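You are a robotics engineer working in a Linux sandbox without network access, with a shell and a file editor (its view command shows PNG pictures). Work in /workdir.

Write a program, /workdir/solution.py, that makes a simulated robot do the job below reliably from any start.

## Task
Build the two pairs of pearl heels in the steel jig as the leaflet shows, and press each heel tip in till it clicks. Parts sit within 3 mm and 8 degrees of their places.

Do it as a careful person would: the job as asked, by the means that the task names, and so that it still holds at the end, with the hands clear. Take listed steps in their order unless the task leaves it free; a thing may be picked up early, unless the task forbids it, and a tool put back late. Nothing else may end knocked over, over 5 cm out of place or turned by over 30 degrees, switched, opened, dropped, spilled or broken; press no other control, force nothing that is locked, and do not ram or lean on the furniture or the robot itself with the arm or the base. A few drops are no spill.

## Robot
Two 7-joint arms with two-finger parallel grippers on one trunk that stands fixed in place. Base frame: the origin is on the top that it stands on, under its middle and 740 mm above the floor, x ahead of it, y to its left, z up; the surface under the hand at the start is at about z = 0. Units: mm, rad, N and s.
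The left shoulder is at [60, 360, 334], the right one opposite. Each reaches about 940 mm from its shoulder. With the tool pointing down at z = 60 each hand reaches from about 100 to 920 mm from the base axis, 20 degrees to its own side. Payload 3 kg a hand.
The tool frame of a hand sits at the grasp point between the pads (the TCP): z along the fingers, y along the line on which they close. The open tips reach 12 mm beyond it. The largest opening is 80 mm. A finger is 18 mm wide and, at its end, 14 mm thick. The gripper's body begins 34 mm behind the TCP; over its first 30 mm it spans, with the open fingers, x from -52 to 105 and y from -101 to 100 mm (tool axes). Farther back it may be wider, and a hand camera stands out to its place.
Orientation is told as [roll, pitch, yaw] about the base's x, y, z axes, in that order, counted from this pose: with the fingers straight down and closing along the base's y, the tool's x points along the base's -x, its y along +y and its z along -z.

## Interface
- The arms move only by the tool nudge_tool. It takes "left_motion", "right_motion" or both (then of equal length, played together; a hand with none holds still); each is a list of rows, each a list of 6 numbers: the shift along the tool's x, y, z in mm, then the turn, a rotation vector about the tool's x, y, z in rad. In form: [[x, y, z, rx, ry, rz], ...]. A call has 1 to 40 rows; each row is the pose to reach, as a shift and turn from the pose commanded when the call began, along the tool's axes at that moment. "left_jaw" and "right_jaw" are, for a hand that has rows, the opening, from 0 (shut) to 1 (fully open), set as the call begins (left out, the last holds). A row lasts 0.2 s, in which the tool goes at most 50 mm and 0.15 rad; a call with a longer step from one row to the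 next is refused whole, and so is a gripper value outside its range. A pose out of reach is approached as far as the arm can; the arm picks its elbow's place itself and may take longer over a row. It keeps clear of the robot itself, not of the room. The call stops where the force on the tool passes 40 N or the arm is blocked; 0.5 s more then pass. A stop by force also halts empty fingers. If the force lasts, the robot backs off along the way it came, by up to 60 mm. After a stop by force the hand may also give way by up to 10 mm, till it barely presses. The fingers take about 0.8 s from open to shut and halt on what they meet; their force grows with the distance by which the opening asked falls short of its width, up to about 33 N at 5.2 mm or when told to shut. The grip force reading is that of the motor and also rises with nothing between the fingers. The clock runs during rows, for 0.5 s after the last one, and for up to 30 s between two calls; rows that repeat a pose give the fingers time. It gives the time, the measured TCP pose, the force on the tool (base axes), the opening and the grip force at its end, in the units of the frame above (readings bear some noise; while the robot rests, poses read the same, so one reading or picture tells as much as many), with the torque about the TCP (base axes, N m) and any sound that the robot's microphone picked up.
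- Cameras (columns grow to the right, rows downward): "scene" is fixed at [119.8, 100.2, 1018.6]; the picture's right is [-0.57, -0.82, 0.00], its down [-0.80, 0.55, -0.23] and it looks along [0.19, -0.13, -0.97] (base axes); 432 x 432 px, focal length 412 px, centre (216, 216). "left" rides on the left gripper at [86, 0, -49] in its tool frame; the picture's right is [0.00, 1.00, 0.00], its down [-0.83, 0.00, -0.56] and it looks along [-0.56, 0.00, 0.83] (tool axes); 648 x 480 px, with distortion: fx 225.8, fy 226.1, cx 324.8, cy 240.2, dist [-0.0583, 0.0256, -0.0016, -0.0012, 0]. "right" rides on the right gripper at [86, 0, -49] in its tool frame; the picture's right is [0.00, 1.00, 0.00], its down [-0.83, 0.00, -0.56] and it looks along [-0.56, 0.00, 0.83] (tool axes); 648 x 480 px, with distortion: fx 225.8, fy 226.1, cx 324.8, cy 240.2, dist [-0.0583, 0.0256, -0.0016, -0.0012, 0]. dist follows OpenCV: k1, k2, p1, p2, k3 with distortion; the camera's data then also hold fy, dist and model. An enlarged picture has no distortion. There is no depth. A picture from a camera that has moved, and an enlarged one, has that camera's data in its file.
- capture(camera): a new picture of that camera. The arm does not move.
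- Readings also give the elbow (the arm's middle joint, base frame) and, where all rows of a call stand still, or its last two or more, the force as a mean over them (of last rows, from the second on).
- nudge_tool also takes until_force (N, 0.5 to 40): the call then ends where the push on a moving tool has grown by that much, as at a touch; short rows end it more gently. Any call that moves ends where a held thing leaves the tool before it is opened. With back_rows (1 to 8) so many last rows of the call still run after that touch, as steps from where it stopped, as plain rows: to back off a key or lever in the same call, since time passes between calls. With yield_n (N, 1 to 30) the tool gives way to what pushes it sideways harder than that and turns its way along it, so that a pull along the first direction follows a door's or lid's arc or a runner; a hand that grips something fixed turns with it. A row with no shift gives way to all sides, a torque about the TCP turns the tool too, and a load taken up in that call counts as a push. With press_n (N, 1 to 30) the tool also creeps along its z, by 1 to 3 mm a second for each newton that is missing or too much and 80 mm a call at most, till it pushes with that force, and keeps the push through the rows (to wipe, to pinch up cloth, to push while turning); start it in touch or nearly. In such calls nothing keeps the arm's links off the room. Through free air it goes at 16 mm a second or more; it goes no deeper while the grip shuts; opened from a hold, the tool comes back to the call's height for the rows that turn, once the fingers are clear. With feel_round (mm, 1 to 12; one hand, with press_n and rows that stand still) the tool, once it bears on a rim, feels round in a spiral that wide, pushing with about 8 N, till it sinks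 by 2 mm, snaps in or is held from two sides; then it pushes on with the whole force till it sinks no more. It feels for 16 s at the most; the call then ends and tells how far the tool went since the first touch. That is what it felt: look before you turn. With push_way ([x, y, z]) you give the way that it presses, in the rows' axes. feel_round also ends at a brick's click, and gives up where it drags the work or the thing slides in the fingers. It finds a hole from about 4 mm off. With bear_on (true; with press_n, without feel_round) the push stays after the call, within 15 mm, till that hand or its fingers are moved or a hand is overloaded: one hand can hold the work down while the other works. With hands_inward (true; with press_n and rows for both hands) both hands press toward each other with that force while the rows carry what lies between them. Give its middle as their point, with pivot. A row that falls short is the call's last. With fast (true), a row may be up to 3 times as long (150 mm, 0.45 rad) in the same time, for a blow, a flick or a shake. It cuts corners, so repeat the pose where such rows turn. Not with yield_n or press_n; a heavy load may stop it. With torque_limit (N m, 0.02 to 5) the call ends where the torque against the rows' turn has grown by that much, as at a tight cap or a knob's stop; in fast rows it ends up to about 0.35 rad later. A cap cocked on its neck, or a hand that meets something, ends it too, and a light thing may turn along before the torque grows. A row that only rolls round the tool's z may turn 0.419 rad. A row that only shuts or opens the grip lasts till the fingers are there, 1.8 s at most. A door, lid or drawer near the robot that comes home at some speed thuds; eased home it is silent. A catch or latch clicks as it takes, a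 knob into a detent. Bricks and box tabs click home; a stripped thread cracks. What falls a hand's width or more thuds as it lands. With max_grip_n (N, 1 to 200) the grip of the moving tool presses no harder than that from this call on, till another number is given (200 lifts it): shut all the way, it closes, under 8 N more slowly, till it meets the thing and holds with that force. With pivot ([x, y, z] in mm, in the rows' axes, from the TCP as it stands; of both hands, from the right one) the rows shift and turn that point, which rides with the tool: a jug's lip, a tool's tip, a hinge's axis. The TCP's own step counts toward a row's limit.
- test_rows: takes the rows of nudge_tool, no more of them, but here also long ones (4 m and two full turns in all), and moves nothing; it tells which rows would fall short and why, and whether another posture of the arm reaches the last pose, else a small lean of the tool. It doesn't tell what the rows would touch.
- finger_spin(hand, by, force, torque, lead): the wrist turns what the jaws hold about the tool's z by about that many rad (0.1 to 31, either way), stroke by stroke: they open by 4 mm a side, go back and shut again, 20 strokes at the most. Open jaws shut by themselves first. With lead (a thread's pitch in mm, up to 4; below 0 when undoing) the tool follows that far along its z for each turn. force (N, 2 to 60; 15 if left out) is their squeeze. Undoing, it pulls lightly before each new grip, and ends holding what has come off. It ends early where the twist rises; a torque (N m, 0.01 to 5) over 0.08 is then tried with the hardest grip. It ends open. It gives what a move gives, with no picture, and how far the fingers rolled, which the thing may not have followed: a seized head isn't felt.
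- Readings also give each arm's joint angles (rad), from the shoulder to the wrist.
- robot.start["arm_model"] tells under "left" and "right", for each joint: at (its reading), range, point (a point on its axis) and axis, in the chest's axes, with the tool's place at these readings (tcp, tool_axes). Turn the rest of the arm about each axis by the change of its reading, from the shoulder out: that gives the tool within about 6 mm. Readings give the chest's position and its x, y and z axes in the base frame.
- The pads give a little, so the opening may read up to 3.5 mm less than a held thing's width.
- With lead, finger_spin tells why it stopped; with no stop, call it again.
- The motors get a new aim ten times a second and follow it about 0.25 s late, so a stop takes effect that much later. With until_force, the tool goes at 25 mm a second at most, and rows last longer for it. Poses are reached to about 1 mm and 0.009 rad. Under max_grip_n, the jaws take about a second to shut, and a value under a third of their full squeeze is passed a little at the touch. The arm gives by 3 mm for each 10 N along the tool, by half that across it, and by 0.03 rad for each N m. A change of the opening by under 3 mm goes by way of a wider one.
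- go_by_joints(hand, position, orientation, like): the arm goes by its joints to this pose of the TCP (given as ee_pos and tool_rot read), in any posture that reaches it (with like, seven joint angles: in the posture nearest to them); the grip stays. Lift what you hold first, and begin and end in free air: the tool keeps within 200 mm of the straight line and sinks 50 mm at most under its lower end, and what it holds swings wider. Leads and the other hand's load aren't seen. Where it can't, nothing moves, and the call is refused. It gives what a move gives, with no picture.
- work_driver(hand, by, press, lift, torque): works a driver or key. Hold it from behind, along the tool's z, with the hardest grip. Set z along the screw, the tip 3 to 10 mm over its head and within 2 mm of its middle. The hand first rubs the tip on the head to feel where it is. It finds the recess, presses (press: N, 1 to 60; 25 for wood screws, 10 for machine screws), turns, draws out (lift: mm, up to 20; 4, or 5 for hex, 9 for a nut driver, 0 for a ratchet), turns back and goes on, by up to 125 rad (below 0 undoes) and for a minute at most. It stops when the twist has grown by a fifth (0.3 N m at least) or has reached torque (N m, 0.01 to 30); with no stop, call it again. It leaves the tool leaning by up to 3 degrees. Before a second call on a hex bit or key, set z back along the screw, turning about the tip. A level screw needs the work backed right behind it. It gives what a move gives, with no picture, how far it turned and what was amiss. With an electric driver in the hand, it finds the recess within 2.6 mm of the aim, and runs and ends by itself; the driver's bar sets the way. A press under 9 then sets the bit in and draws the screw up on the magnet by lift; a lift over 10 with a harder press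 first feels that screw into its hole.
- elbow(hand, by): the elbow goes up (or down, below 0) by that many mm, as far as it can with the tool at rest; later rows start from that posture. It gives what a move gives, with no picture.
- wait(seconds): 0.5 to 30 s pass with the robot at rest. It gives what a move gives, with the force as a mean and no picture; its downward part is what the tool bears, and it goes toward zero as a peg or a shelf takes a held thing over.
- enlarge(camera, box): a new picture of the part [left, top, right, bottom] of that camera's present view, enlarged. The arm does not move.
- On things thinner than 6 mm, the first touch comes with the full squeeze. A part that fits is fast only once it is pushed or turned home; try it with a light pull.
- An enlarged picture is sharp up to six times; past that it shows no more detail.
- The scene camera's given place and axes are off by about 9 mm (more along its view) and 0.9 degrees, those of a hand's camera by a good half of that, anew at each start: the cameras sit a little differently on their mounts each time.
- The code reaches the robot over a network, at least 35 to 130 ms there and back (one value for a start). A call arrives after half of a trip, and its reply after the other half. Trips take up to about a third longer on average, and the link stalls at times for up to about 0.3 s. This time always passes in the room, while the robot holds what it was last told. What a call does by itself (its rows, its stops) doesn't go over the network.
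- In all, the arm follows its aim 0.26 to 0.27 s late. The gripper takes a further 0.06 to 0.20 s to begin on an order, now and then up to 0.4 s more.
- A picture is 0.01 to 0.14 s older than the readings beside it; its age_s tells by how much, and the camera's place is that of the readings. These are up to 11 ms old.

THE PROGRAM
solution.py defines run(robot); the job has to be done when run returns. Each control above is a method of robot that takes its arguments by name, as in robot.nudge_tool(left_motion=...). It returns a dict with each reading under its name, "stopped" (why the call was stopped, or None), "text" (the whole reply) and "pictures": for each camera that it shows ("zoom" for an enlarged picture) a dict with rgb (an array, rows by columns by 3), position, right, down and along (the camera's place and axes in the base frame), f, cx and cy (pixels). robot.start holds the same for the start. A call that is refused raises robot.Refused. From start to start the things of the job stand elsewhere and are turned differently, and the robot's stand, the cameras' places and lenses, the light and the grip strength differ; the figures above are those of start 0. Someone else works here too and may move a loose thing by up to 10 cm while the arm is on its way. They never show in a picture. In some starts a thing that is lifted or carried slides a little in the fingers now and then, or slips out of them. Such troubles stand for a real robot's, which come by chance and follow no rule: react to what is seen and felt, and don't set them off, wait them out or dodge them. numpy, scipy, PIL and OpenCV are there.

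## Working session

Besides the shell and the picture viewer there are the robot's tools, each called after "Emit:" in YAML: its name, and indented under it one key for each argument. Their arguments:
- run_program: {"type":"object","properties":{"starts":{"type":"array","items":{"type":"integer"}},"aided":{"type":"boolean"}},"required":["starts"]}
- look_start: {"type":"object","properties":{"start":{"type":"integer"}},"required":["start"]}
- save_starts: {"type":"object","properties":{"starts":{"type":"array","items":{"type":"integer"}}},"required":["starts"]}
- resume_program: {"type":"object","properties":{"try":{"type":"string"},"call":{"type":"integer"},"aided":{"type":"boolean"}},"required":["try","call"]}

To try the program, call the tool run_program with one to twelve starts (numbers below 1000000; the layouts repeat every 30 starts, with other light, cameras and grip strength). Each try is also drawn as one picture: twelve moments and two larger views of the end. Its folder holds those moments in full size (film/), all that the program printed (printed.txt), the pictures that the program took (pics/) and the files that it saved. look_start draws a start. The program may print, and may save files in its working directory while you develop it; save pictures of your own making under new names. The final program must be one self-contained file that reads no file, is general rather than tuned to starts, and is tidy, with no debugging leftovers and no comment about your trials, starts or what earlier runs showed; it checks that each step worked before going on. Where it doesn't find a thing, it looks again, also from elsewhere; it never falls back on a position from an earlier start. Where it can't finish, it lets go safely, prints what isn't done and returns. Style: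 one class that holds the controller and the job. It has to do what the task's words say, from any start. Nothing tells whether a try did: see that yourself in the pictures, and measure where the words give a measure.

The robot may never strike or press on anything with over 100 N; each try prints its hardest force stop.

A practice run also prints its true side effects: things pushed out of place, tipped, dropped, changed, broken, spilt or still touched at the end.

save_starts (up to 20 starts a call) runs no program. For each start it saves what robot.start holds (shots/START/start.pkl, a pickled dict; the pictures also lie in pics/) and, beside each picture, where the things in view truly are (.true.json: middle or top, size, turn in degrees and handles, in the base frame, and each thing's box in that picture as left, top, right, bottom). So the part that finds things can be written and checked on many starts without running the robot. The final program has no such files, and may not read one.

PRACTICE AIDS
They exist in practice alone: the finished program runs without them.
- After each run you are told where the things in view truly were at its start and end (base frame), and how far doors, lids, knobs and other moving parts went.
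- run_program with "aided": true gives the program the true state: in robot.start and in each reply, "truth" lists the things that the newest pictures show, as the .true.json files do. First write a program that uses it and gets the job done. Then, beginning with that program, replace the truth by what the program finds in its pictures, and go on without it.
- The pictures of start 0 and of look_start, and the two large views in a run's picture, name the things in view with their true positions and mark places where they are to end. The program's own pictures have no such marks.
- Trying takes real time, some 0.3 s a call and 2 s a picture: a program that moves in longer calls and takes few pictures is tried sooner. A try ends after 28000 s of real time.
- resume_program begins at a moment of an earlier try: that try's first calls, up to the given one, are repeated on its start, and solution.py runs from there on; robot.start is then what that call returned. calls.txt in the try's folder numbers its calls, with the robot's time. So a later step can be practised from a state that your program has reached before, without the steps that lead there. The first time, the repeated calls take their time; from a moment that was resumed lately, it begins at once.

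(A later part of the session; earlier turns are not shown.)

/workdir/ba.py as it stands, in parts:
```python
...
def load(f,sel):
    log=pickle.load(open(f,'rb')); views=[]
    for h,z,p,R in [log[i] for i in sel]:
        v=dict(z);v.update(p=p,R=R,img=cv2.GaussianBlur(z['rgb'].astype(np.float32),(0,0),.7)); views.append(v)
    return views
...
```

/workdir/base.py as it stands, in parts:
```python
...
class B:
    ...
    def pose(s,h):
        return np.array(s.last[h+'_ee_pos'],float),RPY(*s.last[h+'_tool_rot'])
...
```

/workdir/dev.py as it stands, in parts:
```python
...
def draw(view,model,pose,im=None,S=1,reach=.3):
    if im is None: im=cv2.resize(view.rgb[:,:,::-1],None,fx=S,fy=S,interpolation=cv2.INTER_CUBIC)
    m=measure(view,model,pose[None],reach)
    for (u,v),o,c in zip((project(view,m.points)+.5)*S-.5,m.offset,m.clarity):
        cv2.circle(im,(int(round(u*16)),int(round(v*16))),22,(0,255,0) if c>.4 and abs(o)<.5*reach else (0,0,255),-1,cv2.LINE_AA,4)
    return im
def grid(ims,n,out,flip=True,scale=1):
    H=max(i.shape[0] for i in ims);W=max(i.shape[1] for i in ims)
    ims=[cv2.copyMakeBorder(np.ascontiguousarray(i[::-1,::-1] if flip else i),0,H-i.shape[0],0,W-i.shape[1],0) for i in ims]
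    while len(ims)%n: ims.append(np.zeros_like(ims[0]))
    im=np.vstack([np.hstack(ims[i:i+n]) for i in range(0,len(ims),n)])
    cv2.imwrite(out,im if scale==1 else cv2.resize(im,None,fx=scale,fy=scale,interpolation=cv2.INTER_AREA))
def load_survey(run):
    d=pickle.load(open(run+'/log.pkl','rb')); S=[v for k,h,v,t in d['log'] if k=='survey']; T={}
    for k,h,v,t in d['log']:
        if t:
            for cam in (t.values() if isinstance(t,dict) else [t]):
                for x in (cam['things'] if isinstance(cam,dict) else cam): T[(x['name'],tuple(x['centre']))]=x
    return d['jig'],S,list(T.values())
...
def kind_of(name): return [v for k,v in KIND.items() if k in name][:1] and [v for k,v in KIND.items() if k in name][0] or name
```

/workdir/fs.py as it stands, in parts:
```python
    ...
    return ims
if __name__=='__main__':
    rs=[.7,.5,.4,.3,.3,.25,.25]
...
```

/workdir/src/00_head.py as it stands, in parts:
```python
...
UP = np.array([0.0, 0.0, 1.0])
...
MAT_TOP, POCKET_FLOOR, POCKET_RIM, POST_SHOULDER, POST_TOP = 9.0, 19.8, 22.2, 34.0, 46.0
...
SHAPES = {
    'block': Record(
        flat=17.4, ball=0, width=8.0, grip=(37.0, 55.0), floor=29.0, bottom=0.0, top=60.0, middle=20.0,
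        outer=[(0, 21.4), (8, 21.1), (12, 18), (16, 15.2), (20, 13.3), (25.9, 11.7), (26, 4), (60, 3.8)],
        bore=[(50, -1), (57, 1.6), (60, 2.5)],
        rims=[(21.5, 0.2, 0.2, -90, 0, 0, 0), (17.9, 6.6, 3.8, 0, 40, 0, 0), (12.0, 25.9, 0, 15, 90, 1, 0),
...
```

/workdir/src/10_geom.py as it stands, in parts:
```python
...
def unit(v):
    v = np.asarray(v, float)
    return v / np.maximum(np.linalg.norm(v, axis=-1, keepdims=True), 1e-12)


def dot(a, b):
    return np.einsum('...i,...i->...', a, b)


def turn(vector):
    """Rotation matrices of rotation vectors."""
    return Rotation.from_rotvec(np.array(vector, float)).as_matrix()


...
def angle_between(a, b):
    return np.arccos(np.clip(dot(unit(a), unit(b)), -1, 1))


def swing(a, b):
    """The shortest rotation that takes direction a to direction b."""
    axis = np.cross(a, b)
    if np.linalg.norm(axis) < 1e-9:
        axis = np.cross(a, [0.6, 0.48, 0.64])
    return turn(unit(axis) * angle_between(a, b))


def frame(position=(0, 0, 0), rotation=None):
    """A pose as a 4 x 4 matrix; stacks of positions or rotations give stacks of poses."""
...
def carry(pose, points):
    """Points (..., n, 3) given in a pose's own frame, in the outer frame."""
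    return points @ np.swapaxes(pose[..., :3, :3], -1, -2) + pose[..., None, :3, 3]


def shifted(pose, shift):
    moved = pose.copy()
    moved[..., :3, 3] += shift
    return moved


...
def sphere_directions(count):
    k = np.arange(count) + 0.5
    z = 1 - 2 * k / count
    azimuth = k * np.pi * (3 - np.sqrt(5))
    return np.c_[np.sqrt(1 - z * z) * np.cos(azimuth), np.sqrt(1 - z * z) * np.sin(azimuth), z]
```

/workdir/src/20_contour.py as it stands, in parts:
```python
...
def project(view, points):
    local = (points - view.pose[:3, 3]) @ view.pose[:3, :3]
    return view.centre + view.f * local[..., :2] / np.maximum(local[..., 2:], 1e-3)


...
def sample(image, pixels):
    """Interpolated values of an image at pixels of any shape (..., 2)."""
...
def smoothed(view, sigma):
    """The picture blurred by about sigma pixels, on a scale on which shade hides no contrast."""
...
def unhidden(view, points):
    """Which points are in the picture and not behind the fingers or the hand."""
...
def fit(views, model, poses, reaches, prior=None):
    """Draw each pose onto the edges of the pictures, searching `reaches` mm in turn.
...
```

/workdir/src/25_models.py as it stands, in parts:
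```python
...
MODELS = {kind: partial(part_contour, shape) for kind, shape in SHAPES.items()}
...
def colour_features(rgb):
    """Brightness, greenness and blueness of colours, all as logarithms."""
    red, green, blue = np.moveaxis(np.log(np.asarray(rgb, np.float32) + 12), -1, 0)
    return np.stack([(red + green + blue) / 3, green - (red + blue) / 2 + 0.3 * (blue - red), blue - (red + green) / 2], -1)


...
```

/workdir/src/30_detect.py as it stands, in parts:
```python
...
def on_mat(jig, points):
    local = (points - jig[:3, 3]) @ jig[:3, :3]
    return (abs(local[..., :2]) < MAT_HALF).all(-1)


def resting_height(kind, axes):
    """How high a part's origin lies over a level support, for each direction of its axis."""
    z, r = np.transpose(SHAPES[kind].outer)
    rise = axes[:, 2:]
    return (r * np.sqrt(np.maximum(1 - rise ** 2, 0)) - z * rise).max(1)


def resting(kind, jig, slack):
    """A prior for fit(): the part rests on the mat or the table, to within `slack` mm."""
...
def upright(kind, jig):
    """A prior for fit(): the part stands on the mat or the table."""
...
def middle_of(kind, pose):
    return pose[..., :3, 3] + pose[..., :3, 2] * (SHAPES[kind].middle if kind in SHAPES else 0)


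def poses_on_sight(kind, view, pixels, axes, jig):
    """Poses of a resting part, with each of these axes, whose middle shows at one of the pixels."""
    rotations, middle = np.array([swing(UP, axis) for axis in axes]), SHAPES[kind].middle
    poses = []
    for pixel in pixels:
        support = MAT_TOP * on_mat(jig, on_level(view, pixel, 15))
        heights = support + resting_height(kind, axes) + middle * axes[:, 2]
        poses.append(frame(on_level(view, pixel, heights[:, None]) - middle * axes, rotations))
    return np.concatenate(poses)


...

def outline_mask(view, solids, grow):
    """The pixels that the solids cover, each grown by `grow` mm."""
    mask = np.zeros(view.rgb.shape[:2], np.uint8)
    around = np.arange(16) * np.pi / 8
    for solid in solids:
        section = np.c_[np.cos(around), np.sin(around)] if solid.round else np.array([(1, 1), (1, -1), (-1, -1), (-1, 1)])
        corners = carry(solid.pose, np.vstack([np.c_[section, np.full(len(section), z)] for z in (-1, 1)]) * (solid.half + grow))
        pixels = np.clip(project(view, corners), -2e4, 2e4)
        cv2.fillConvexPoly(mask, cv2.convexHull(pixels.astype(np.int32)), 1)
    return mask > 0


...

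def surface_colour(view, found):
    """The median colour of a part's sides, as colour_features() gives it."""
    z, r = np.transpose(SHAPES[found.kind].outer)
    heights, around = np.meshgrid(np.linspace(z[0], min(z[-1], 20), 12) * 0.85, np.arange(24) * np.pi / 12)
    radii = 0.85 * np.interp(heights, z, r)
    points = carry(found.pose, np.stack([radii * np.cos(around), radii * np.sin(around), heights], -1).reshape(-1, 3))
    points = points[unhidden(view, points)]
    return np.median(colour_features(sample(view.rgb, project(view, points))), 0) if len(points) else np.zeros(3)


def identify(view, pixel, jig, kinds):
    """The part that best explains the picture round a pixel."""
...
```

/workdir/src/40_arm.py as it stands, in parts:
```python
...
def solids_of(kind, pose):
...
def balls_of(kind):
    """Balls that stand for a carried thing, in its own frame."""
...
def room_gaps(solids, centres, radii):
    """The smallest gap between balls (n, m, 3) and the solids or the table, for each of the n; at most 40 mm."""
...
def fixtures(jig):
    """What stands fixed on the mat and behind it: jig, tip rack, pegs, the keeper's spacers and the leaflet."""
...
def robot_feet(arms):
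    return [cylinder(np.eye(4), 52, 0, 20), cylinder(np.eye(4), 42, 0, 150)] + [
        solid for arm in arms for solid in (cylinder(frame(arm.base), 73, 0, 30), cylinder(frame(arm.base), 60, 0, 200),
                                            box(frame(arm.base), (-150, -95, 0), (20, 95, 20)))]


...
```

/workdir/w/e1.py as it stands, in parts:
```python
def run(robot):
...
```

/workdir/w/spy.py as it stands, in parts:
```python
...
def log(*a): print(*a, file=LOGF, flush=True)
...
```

```bash
cd /workdir && cat > w/id.py <<'EOF'
from dev import *
import sys,time,json
def truth_of(run):
    d=pickle.load(open(run+'/log.pkl','rb')); T={}
    for k,h,v,t in d['log']:
        if t:
            for cam in (t.values() if isinstance(t,dict) else [t]):
                for x in (cam['things'] if isinstance(cam,dict) else cam): T[(x['name'],tuple(x['centre']))]=x
    n=int(run.split('start')[1])%30
    for c in ('scene','left','right'):
        for x in json.load(open(f'shots/{n}/pics/000_{c}.true.json'))['things']: T[(x['name'],tuple(x['centre']))]=x
    return d,[x for x in T.values() if kind_of(x['name']) in SHAPES]
if __name__=='__main__':
  for s in sys.argv[1:]:
    d,T=truth_of(f'runs/009_start{s}'); jig=d['jig']; print('==',s,len(T)); ims=[]
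    for k,h,v,t in d['log']:
        if k!='zoom': continue
        t0=time.time()
        px=project(v,v.spot)
        f=identify(v,px,jig,list(SHAPES))
        m=middle_of(f.kind,f.pose)
        dd=[np.linalg.norm(np.array(x['centre'])[:2]-v.spot[:2]) for x in T]; x=T[int(np.argmin(dd))]
        c=f.pose[:3,3]+f.pose[:3,2]*(SHAPES[f.kind].top+SHAPES[f.kind].bottom)/2
        col=surface_colour(v,f)
        print(len(ims),(x['name'] if min(dd)<35 else '-').ljust(20),'d%3.0f'%min(dd),'tl%3d'%x['tilt'],'|',f.kind.ljust(5),'sh %.2f me %5.1f'%(f.share,f.merit),'tl%3.0f'%np.degrees(angle_between(f.pose[:3,2],UP)),'err',np.round(c-x['centre'],1) if min(dd)<35 else '', np.round(col,2),'%.1fs'%(time.time()-t0))
        im=draw(v,MODELS[f.kind],f.pose,reach=.6); cv2.putText(im,str(len(ims)),(10,40),0,1.4,(255,255,0),3); ims.append(im); v.blurs={}
    grid(ims,6,f'v/id{s}.png',flip=False,scale=.42)
EOF
./py w/id.py 35
```

```text
== 35 15
0 pink heel block      d 10 tl  0 | block sh 0.80 me 190.9 tl  0 err [ 2.2 -0.9  0. ] [ 4.81 -0.28 -0.1 ] 2.0s
1 silver heel block    d  7 tl 16 | ring  sh 0.33 me  29.6 tl 45 err [ -2.4   2.8 -22.2] [ 5.03  0.02 -0.01] 1.9s
2 -                    d 76 tl  0 | tip   sh 0.58 me  44.5 tl179 err  [ 4.17  0.01 -0.01] 1.8s
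3 silver heel block    d 32 tl 16 | block sh 0.17 me   6.0 tl115 err [ 32.8 -16.1  -9.9] [4.67 0.27 0.02] 1.9s
4 -                    d100 tl 16 | pearl sh 0.30 me  12.2 tl 71 err  [ 4.76  0.02 -0.1 ] 1.9s
5 silver crystal ring  d  1 tl  0 | ring  sh 0.71 me 137.5 tl  4 err [-0.5  0.3  0.7] [ 5.07  0.02 -0.  ] 2.0s
6 gold crystal ring    d  3 tl  0 | ring  sh 0.72 me 134.6 tl 13 err [-0.3  0.8  3.6] [ 4.81  0.01 -0.85] 2.1s
7 grey pearl           d  5 tl  0 | pearl sh 0.51 me  40.4 tl  0 err [-0.4  0.9  0. ] [4.43 0.03 0.04] 2.0s
8 -                    d201 tl  0 | tip   sh 0.46 me  24.9 tl 93 err  [4.29 0.17 0.02] 1.9s
9 white pearl          d  2 tl  0 | pearl sh 0.71 me  81.9 tl  0 err [-1.  0.  0.] [ 4.95  0.01 -0.12] 1.8s
10 white pearl          d  9 tl 66 | pearl sh 0.46 me  33.3 tl  0 err [-1.6  0.4 -2. ] [ 4.89  0.01 -0.13] 1.9s
11 heel tip             d  5 tl  0 | tip   sh 0.68 me  46.3 tl  0 err [-0.8 -0.2 -0.3] [ 4.05  0.01 -0.01] 2.1s
12 heel tip             d 10 tl  0 | tip   sh 0.65 me  41.3 tl  0 err [-1.  -0.2 -0.3] [ 4.04  0.02 -0.02] 2.1s
13 -                    d 70 tl 66 | pearl sh 0.23 me   6.9 tl 68 err  [ 4.58  0.02 -0.1 ] 1.9s
14 silver crystal ring  d  9 tl  0 | ring  sh 0.67 me 122.3 tl  0 err [-0.2 -0.8 -0.2] [ 4.98  0.03 -0.01] 1.8s
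15 heel tip             d  6 tl  0 | tip   sh 0.79 me  61.2 tl  3 err [-0.1 -0.7  0.1] [ 3.84  0.01 -0.01] 1.8s
16 silver heel block    d 25 tl  0 | ring  sh 0.20 me   6.2 tl 91 err [-17.1 -14.  -26.5] [ 4.78  0.02 -0.06] 1.8s
17 -                    d 90 tl  0 | block sh 0.31 me  18.3 tl 87 err  [4.35 0.27 0.01] 1.8s
18 gold crystal ring    d  9 tl  0 | ring  sh 0.75 me 156.3 tl  0 err [ 0.2  0.  -0.2] [ 4.65  0.01 -0.86] 1.9s
19 pink heel block      d 19 tl  0 | ring  sh 0.20 me   9.2 tl 51 err [ -3.5 -18.5 -18.5] [ 4.7  -0.3  -0.11] 1.8s
20 -                    d182 tl  0 | tip   sh 0.44 me  22.8 tl 93 err  [4.32 0.18 0.02] 1.8s
21 -                    d144 tl  0 | block sh 0.30 me  17.8 tl 96 err  [4.55 0.26 0.02] 1.8s
22 grey pearl           d 29 tl  0 | ring  sh 0.29 me  17.6 tl 83 err [-24.   17.4  -0.3] [ 4.91  0.1  -0.02] 2.0s
23 grey pearl           d  2 tl  0 | pearl sh 0.65 me  69.5 tl  0 err [-0.3 -0.4 -0. ] [4.41 0.03 0.02] 2.1s
24 silver heel block    d 19 tl  0 | ring  sh 0.19 me   7.8 tl 52 err [  6.1  15.9 -18.3] [ 4.36  0.07 -0.02] 1.9s
```

View /workdir/v/id35.png

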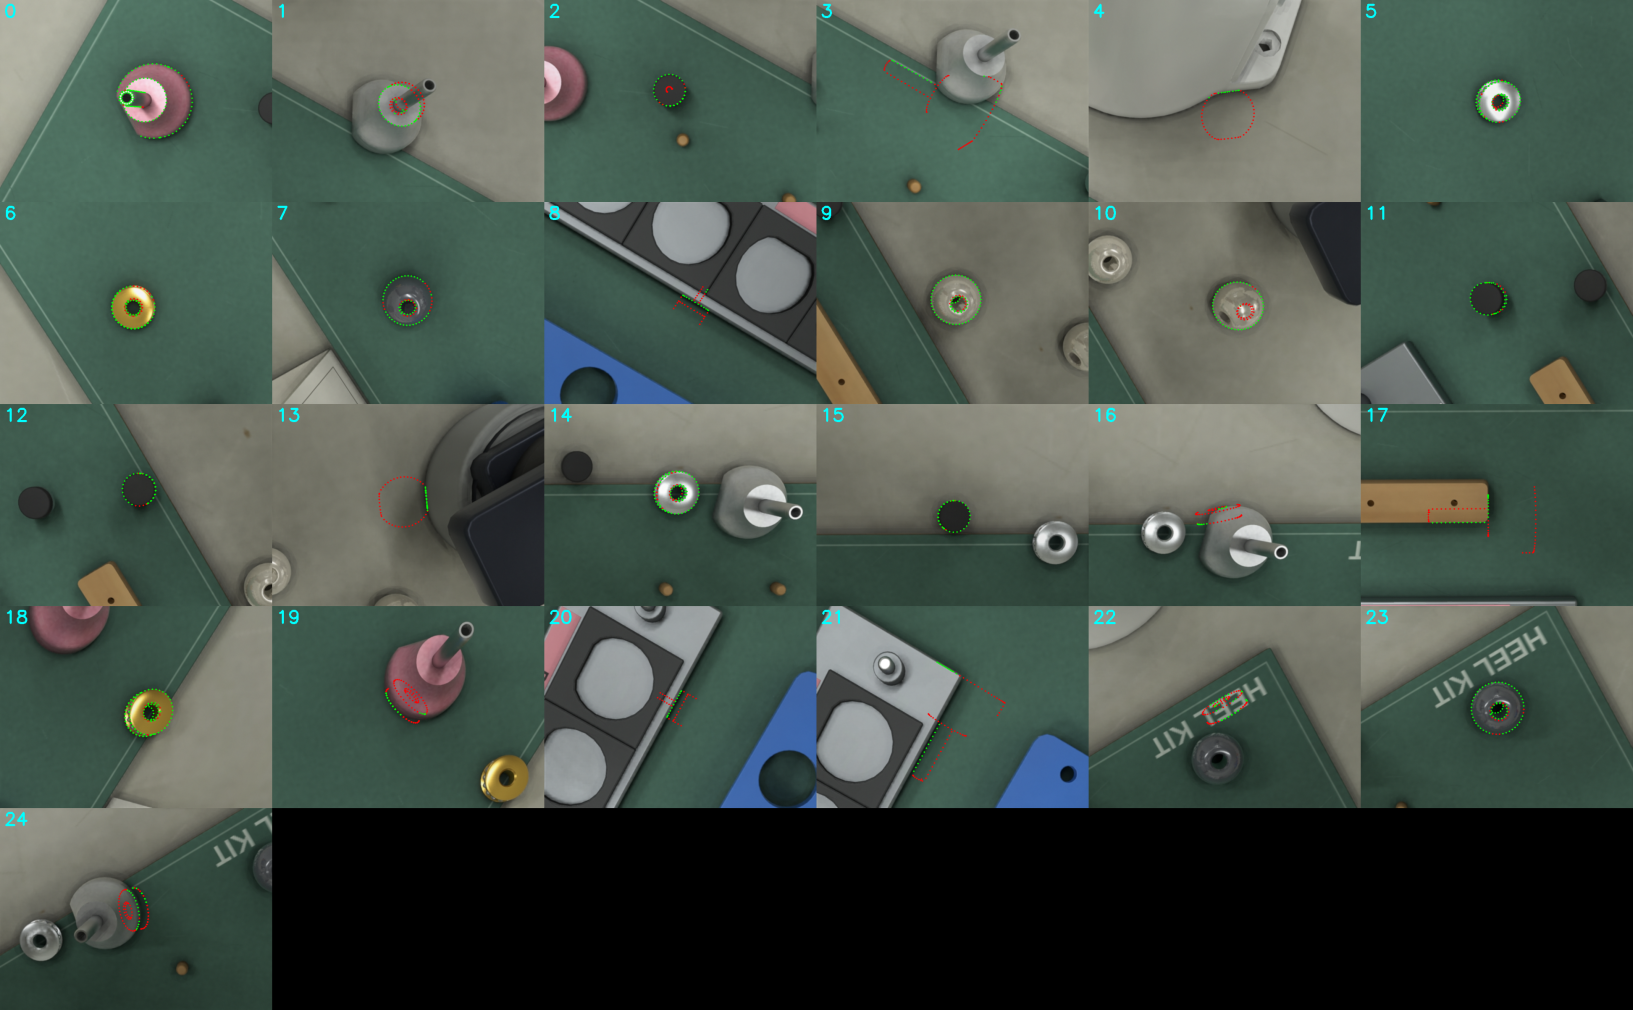

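```bash
cd /workdir && python - <<'EOF'
s=open('src/30_detect.py').read()
a=s.index('def poses_on_sight'); b=s.index('def outline_mask')
s=s[:a]+'''def pixel_scale(view, point):
    """Pixels for each mm at a point."""
    return view.f / np.linalg.norm(point - view.pose[:3, 3])


def edge_field(view, point, blur):
    """For each pixel, twice the direction of the edges within about `blur` mm, weighted by their clarity."""
    scale = pixel_scale(view, point)
    image, sigma = smoothed(view, 0.3 * scale)
    across, down = (cv2.Sobel(image, cv2.CV_32F, *order) * sigma / 4 for order in ((1, 0), (0, 1)))
    xx, yy, xy = dot(across, across), dot(down, down), dot(across, down)
    return cv2.GaussianBlur(np.stack([xx - yy, 2 * xy], -1) / (xx + yy + 20)[..., None], (0, 0), blur * scale)


def likely_poses(view, kind, axes, places, jig, spacing, count):
    """The poses, out of a part resting with each of the axes at each of the places, that meet the most edges."""
    centre, middle = places.mean(0), SHAPES[kind].middle
    field = edge_field(view, centre, 0.45 * spacing)
    heights = resting_height(kind, axes)[:, None] * UP
    poses = frame(centre * (1, 1, 0) + heights - middle * axes * (1, 1, 0), [swing(UP, axis) for axis in axes])
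    shifts = (places - centre) * (1, 1, 0) + MAT_TOP * on_mat(jig, places)[:, None] * UP
    points, across, seen, _, length = MODELS[kind](np.einsum('hji,hj->hi', poses[:, :3, :3], view.pose[:3, 3] - poses[:, :3, 3]))
    scores = np.zeros((len(axes), len(places)))
    for k, pose in enumerate(poses):
        some = np.flatnonzero(seen[k])[::1 + int(spacing > 2)]
        contour = carry(pose, points[k, some])
        way = unit(project(view, contour + 0.1 * across[k, some] @ pose[:3, :3].T) - project(view, contour))
        weights = np.c_[way[:, 0] ** 2 - way[:, 1] ** 2, 2 * way[:, 0] * way[:, 1]] * length[some, None]
        local, moves = (contour - view.pose[:3, 3]) @ view.pose[:3, :3], shifts @ view.pose[:3, :3]
        local = local.astype(np.float32) + moves.astype(np.float32)[:, None]
        edges = sample(field, local[..., :2] * (np.float32(view.f) / local[..., 2:]) + view.centre.astype(np.float32))
        scores[k] = edges.reshape(len(places), -1) @ weights.ravel() / np.sqrt(length[some].sum())
    axis, place = np.unravel_index(np.argsort(-scores, None)[:40 * count], scores.shape)
    marks = np.c_[places[place, :2], axes[axis] * SHAPES[kind].top * 0.7]
    chosen = []
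    for k, mark in enumerate(marks):
        if len(chosen) < count and (not chosen or np.linalg.norm(marks[chosen] - mark, axis=1).min() > 1.5 * spacing):
            chosen.append(k)
    return shifted(poses[axis[chosen]], shifts[place[chosen]])


def places_round(point, radius, spacing):
    steps = np.arange(-(radius // spacing), radius // spacing + 1) * spacing
    x, y = (one.ravel() for one in np.meshgrid(steps, steps))
    return (point + np.c_[x, y, 0 * x])[np.hypot(x, y) <= radius]


def best_fit(views, kind, starts, prior, reaches=(2.5, 1.8, 1.2, 0.8, 0.6)):
    """The best of many start poses, drawn onto the pictures; the poorer ones are dropped on the way."""
    poses = np.array(starts).reshape(-1, 4, 4)
    for count, reach in enumerate(reaches):
        if kind == 'block' and count == len(reaches) - 3:
            poses = np.concatenate([poses[:3] @ frame(rotation=turn(UP * yaw)) for yaw in np.arange(12) * np.pi / 6])
        poses, explained, share = fit(views, MODELS[kind], poses, [reach] * 2, prior)
        order = np.argsort(-explained * share)[:max(len(poses) // 2, 4)]
        poses, explained, share = poses[order], explained[order], share[order]
    return Record(kind=kind, pose=poses[0], share=share[0], merit=explained[0] * share[0] / len(views))


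def tilted_axes(kind):
    """The directions that a resting part's axis may have."""
    axes = sphere_directions({'ring': 150, 'pearl': 300, 'block': 250, 'tip': 100}[kind])
    if kind == 'block':
        leaning = sphere_directions(1200)
        return np.vstack([leaning[leaning[:, 2] > 0.9], axes[(axes[:, 2] < 0.2) & (axes[:, 2] > -0.5)]])
    return axes[axes[:, 2] > {'ring': 0.6, 'pearl': 0.0, 'tip': -1.0}[kind]]


'''+s[b:]
a=s.index('def surface_colour')
s=s[:a]+'''def surface_colours(view, found):
    """Colours all over a part's body, as colour_features() gives them."""
    z, r = np.transpose(SHAPES[found.kind].outer)
    body = z[r > 5]
    heights, around = np.meshgrid(np.linspace(body[0], min(body[-1], 20), 12) * 0.85, np.arange(24) * np.pi / 12)
    radii = 0.85 * np.minimum(np.interp(heights, z, r), SHAPES[found.kind].flat)
    points = carry(found.pose, np.stack([radii * np.cos(around), radii * np.sin(around), heights], -1).reshape(-1, 3))
    return colour_features(sample(view.rgb, project(view, points[unhidden(view, points)]))).reshape(-1, 3)


def believable(view, found):
    """Whether a fitted part shows enough of its contour, and none of the green mat within it."""
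    colours = surface_colours(view, found)
    return found.share > 0.33 and len(colours) > 100 and np.mean(colours[:, 1] > 0.11) < 0.15


def identify(view, point, radius, jig, kinds):
    """The part within `radius` of a point that best explains the picture, or None."""
    found = [best_fit([view], kind, likely_poses(view, kind, UP[None], places_round(point, radius, 1.5), jig, 1.5, 4),
                      upright(kind, jig)) for kind in kinds]
    found = [one for one in found if believable(view, one)]
    best = max(found, key=lambda one: one.merit, default=None)
    if best is None or best.share < 0.62:
        for kind in kinds:
            starts = likely_poses(view, kind, tilted_axes(kind), places_round(point, radius, 2.5), jig, 2.5, 16)
            one = best_fit([view], kind, starts, resting(kind, jig, 3))
            one.merit /= 1.15
            found += [one] * int(believable(view, one))
    return max(found, key=lambda one: one.merit, default=None)
'''
open('src/30_detect.py','w').write(s)
s=open('w/id.py').read()
s=s.replace("f=identify(v,px,jig,list(SHAPES))","""f=identify(v,v.spot,26,jig,list(SHAPES))
        if f is None:
            dd=[np.linalg.norm(np.array(x['centre'])[:2]-v.spot[:2]) for x in T]; x=T[int(np.argmin(dd))]
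            if min(dd)<30: print(len(ims),x['name'],'d%3.0f'%min(dd),'NONE')
            im=v.rgb[:,:,::-1].copy(); cv2.putText(im,str(len(ims)),(10,40),0,1.4,(255,255,0),3); ims.append(im); v.blurs={}; continue""")
s=s.replace("dd=[np.linalg.norm(np.array(x['centre'])[:2]-v.spot[:2]) for x in T]; x=T[int(np.argmin(dd))]\n        c=","dd=[np.linalg.norm(np.array(x['centre'])[:2]-m[:2]) for x in T]; x=T[int(np.argmin(dd))]\n        c=")
s=s.replace("col=surface_colour(v,f)","col=np.median(surface_colours(v,f),0)")
open('w/id.py','w').write(s)
EOF
./py w/id.py 35
```

```text
== 35 15
0 pink heel block      d  2 tl  0 | block sh 0.80 me 192.8 tl  0 err [ 2.2 -0.9  0. ] [ 4.83 -0.24 -0.1 ] 0.8s
1 silver heel block    d  5 tl 16 | block sh 0.70 me 128.4 tl 16 err [ 1.2 -2.3  0.8] [ 4.82  0.03 -0.03] 2.1s
2 -                    d 69 tl  0 | tip   sh 0.51 me  32.5 tl177 err  [ 4.16  0.02 -0.01] 1.8s
3 silver heel block    d  5 tl 16 | block sh 0.68 me 122.0 tl 16 err [ 1.2 -2.3  0.9] [ 4.96  0.03 -0.03] 1.8s
4 -                    d118 tl 16 | pearl sh 0.41 me  19.7 tl 71 err  [ 5.    0.02 -0.05] 2.0s
5 silver crystal ring  d  1 tl  0 | ring  sh 0.66 me 116.6 tl  0 err [-0.7  0.6 -0.2] [ 5.06  0.02 -0.  ] 0.6s
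6 gold crystal ring    d  1 tl  0 | ring  sh 0.72 me 117.6 tl 13 err [-0.2  0.9  2.8] [ 4.83  0.01 -0.85] 2.8s
7 grey pearl           d  1 tl  0 | pearl sh 0.49 me  38.4 tl  0 err [-0.4  0.9  0. ] [4.43 0.03 0.04] 2.5s
8 -                    d184 tl  0 | block sh 0.52 me  46.6 tl 87 err  [4.28 0.03 0.01] 1.8s
9 white pearl          d  1 tl  0 | pearl sh 0.71 me  82.2 tl  0 err [-1.  0.  0.] [ 4.95  0.01 -0.12] 0.5s
10 white pearl          d  1 tl 66 | pearl sh 0.71 me  61.4 tl 66 err [-1.4 -0.3 -0.2] [ 4.92  0.   -0.13] 2.2s
11 heel tip             d  1 tl  0 | tip   sh 0.68 me  46.5 tl  0 err [-0.8 -0.3 -0.3] [ 4.02  0.01 -0.01] 0.6s
12 heel tip             d  1 tl  0 | tip   sh 0.65 me  41.4 tl  0 err [-1.  -0.2 -0.3] [ 4.03  0.   -0.02] 0.5s
13 -                    d 84 tl 66 | pearl sh 0.38 me  17.4 tl 63 err  [ 4.39  0.03 -0.07] 2.7s
14 silver crystal ring  d  1 tl  0 | ring  sh 0.68 me 123.7 tl  0 err [-0.2 -0.9 -0.2] [ 4.98  0.03 -0.01] 1.0s
15 heel tip             d  1 tl  0 | tip   sh 0.69 me  47.7 tl  0 err [-0.1 -1.  -0.3] [ 3.82  0.   -0.02] 0.9s
16 silver heel block    d  3 tl  0 | block sh 0.67 me 143.6 tl  0 err [-0.3 -3.   0. ] [ 4.89  0.03 -0.02] 1.0s
17 -                    d100 tl  0 | pearl sh 0.35 me  11.3 tl 93 err  [ 4.79 -0.09 -0.46] 3.3s
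18 gold crystal ring    d  0 tl  0 | ring  sh 0.76 me 156.9 tl  0 err [ 0.2  0.  -0.2] [ 4.65  0.01 -0.86] 0.9s
19 pink heel block      d  1 tl  0 | block sh 0.68 me 136.9 tl  0 err [-1.   0.8  0. ] [ 4.72 -0.29 -0.1 ] 0.9s
20 -                    d189 tl  0 | pearl sh 0.39 me  19.0 tl 93 err  [5.01 0.02 0.02] 3.5s
21 -                    d163 tl  0 | block sh 0.50 me  40.7 tl 87 err  [5.07 0.03 0.02] 3.2s
22 grey pearl d 29 NONE
23 grey pearl           d  1 tl  0 | pearl sh 0.64 me  67.4 tl  0 err [-0.3 -0.4 -0. ] [4.41 0.03 0.02] 0.8s
24 silver heel block    d  3 tl  0 | block sh 0.58 me 100.2 tl  0 err [ 0.  -2.8  0. ] [ 4.6   0.03 -0.04] 3.1s
```

```bash
cd /workdir && python - <<'EOF'
s=open('src/30_detect.py').read()
s=s.replace('''def believable(view, found):
    """Whether a fitted part shows enough of its contour, and none of the green mat within it."""
    colours = surface_colours(view, found)
    return found.share > 0.33 and len(colours) > 100 and np.mean(colours[:, 1] > 0.11) < 0.15
''','''def believable(view, found, solids):
    """Whether a fitted part shows enough of its contour, none of the green mat within it, and has room to be there."""
    colours, balls = surface_colours(view, found), balls_of(found.kind)
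    return (found.share > 0.33 and len(colours) > 100 and np.mean(colours[:, 1] > 0.11) < 0.15
            and room_gaps(solids, carry(found.pose[None], balls[:, :3]), balls[:, 3])[0] > -4.5)
''')
s=s.replace("def identify(view, point, radius, jig, kinds):","def identify(view, point, radius, jig, kinds, solids):").replace("believable(view, one)","believable(view, one, solids)")
open('src/30_detect.py','w').write(s)
s=open('w/id.py').read()
s=s.replace("list(SHAPES))","list(SHAPES),fixtures(jig)+solids_of('keeper',jig@frame((115,0,25)))+robot_feet(ARMS))")
s=s.replace("        print(len(ims),(x","        if min(dd)>8 or f.kind!=kind_of(x['name']) or f.share<.55 or abs(np.degrees(angle_between(f.pose[:3,2],UP))-x['tilt'])>4 or x['tilt']>0: print(len(ims),(x")
s=s.replace("        col=np","        got.add(dd.index(min(dd))) if min(dd)<8 and f.kind==kind_of(x['name']) else 0\n        col=np").replace("ims=[]\n","ims=[]; got=set()\n")
s=s.replace("    grid(ims","    print('missed',[(x['name'],x['centre']) for i,x in enumerate(T) if i not in got])\n    grid(ims")
open('w/id.py','w').write(s)
EOF
export OMP_NUM_THREADS=1 OPENBLAS_NUM_THREADS=1; (./py w/id.py 31 33 34 37 > /tmp/a.txt 2>&1 &  ./py w/id.py 42 45 46 35 > /tmp/b.txt 2>&1; wait); cat /tmp/a.txt /tmp/b.txt
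```

```text
== 31 18
7 gold crystal ring    d  4 tl 46 | ring  sh 0.37 me  29.1 tl 46 err [-4.4 -0.4 -1.1] [ 4.81 -0.03 -0.86] 4.4s
missed [('pink heel block', [475.0, 448.0, 39.0]), ('pink heel block', [456.0, -267.0, 39.0])]
== 33 16
5 grey pearl           d  4 tl  0 | ring  sh 0.35 me  29.0 tl 11 err [-1.  -3.9 -7.3] [4.71 0.05 0.09] 4.0s
12 grey pearl           d  0 tl  0 | pearl sh 0.46 me  33.3 tl  0 err [0.2 0.4 0. ] [4.59 0.05 0.07] 3.9s
missed [('grey pearl', [363.0, -686.0, 22.0])]
== 34 16
5 silver heel block    d  7 tl  0 | ring  sh 0.48 me  50.0 tl 20 err [  2.8   6.9 -22.3] [ 5.49  0.   -0.04] 3.2s
11 gold crystal ring    d  1 tl 32 | ring  sh 0.77 me 139.0 tl 33 err [-0.7 -0.5  0. ] [ 5.02 -0.   -0.88] 4.1s
21 silver crystal ring  d  1 tl  0 | ring  sh 0.67 me  95.8 tl  7 err [ 0.  -0.7  1. ] [ 5.5   0.   -0.03] 2.8s
missed [('silver heel block', [434.0, -110.0, 39.0])]
== 37 16
5 -                    d 58 tl  0 | pearl sh 0.37 me  16.0 tl 81 err  [ 4.76  0.   -0.12] 4.6s
8 -                    d 64 tl  0 | tip   sh 0.79 me  61.7 tl  0 err  [ 4.01  0.   -0.04] 0.8s
11 gold crystal ring    d  1 tl 32 | ring  sh 0.82 me 151.1 tl 33 err [ 0.1 -1.4 -0.7] [ 4.87 -0.   -0.85] 3.6s
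missed [('silver heel block', [428.0, -207.0, 39.0])]
== 42 16
3 -                    d154 tl  0 | pearl sh 0.37 me  17.0 tl 76 err  [ 5.02  0.03 -0.06] 3.7s
10 heel tip             d  6 tl 90 | tip   sh 0.71 me  50.4 tl 89 err [-0.  -0.2 -1.4] [3.94 0.03 0.01] 3.5s
13 silver heel block    d  5 tl 15 | block sh 0.77 me 169.5 tl 15 err [2.6 1.6 1.2] [ 4.79  0.05 -0.  ] 3.8s
14 grey pearl           d  1 tl  0 | pearl sh 0.54 me  45.5 tl  0 err [ 0.9 -0.2  0. ] [4.48 0.04 0.04] 4.0s
missed []
== 45 18
9 white pearl          d  1 tl 42 | pearl sh 0.74 me  73.9 tl 42 err [-0.5 -0.1 -0.3] [ 5.11  0.01 -0.12] 3.6s
missed [('pink heel block', [314.0, -365.0, 39.0]), ('silver heel block', [436.0, 420.0, 39.0])]
== 46 16
1 silver heel block    d  4 tl  0 | ring  sh 0.58 me  75.1 tl 13 err [  4.2  -1.  -23. ] [5.22 0.04 0.04] 4.8s
2 pink heel block      d  5 tl 23 | block sh 0.74 me 138.8 tl 24 err [0.6 1.5 1.3] [ 4.97 -0.26 -0.06] 4.0s
3 pink heel block      d  5 tl 23 | block sh 0.74 me 138.2 tl 24 err [0.6 1.5 1.3] [ 4.94 -0.26 -0.06] 5.2s
5 grey pearl           d  4 tl  0 | ring  sh 0.34 me  26.8 tl 11 err [-4.   1.2 -7.9] [4.7  0.04 0.1 ] 3.9s
13 -                    d126 tl  0 | block sh 0.34 me  19.4 tl109 err  [4.39 0.04 0.  ] 4.7s
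24 -                    d101 tl  0 | pearl sh 0.39 me  18.4 tl 71 err  [ 5.12  0.04 -0.04] 2.6s
26 -                    d 79 tl  0 | pearl sh 0.38 me  17.8 tl 71 err  [ 5.16  0.04 -0.03] 3.3s
28 grey pearl d 30 NONE
missed [('silver heel block', [241.0, -507.0, 39.0]), ('grey pearl', [329.0, -510.0, 22.0])]
== 35 15
1 silver heel block    d  5 tl 16 | block sh 0.70 me 128.4 tl 16 err [ 1.2 -2.3  0.8] [ 4.82  0.03 -0.03] 2.5s
2 -                    d 69 tl  0 | tip   sh 0.51 me  32.5 tl177 err  [ 4.16  0.02 -0.01] 2.5s
3 silver heel block    d  5 tl 16 | block sh 0.68 me 122.0 tl 16 err [ 1.2 -2.3  0.9] [ 4.96  0.03 -0.03] 2.7s
6 gold crystal ring    d  1 tl  0 | ring  sh 0.72 me 117.6 tl 13 err [-0.2  0.9  2.8] [ 4.83  0.01 -0.85] 2.6s
7 grey pearl           d  1 tl  0 | pearl sh 0.49 me  38.4 tl  0 err [-0.4  0.9  0. ] [4.43 0.03 0.04] 3.2s
10 white pearl          d  1 tl 66 | pearl sh 0.71 me  61.4 tl 66 err [-1.4 -0.3 -0.2] [ 4.92  0.   -0.13] 3.0s
22 grey pearl d 29 NONE
missed []
```

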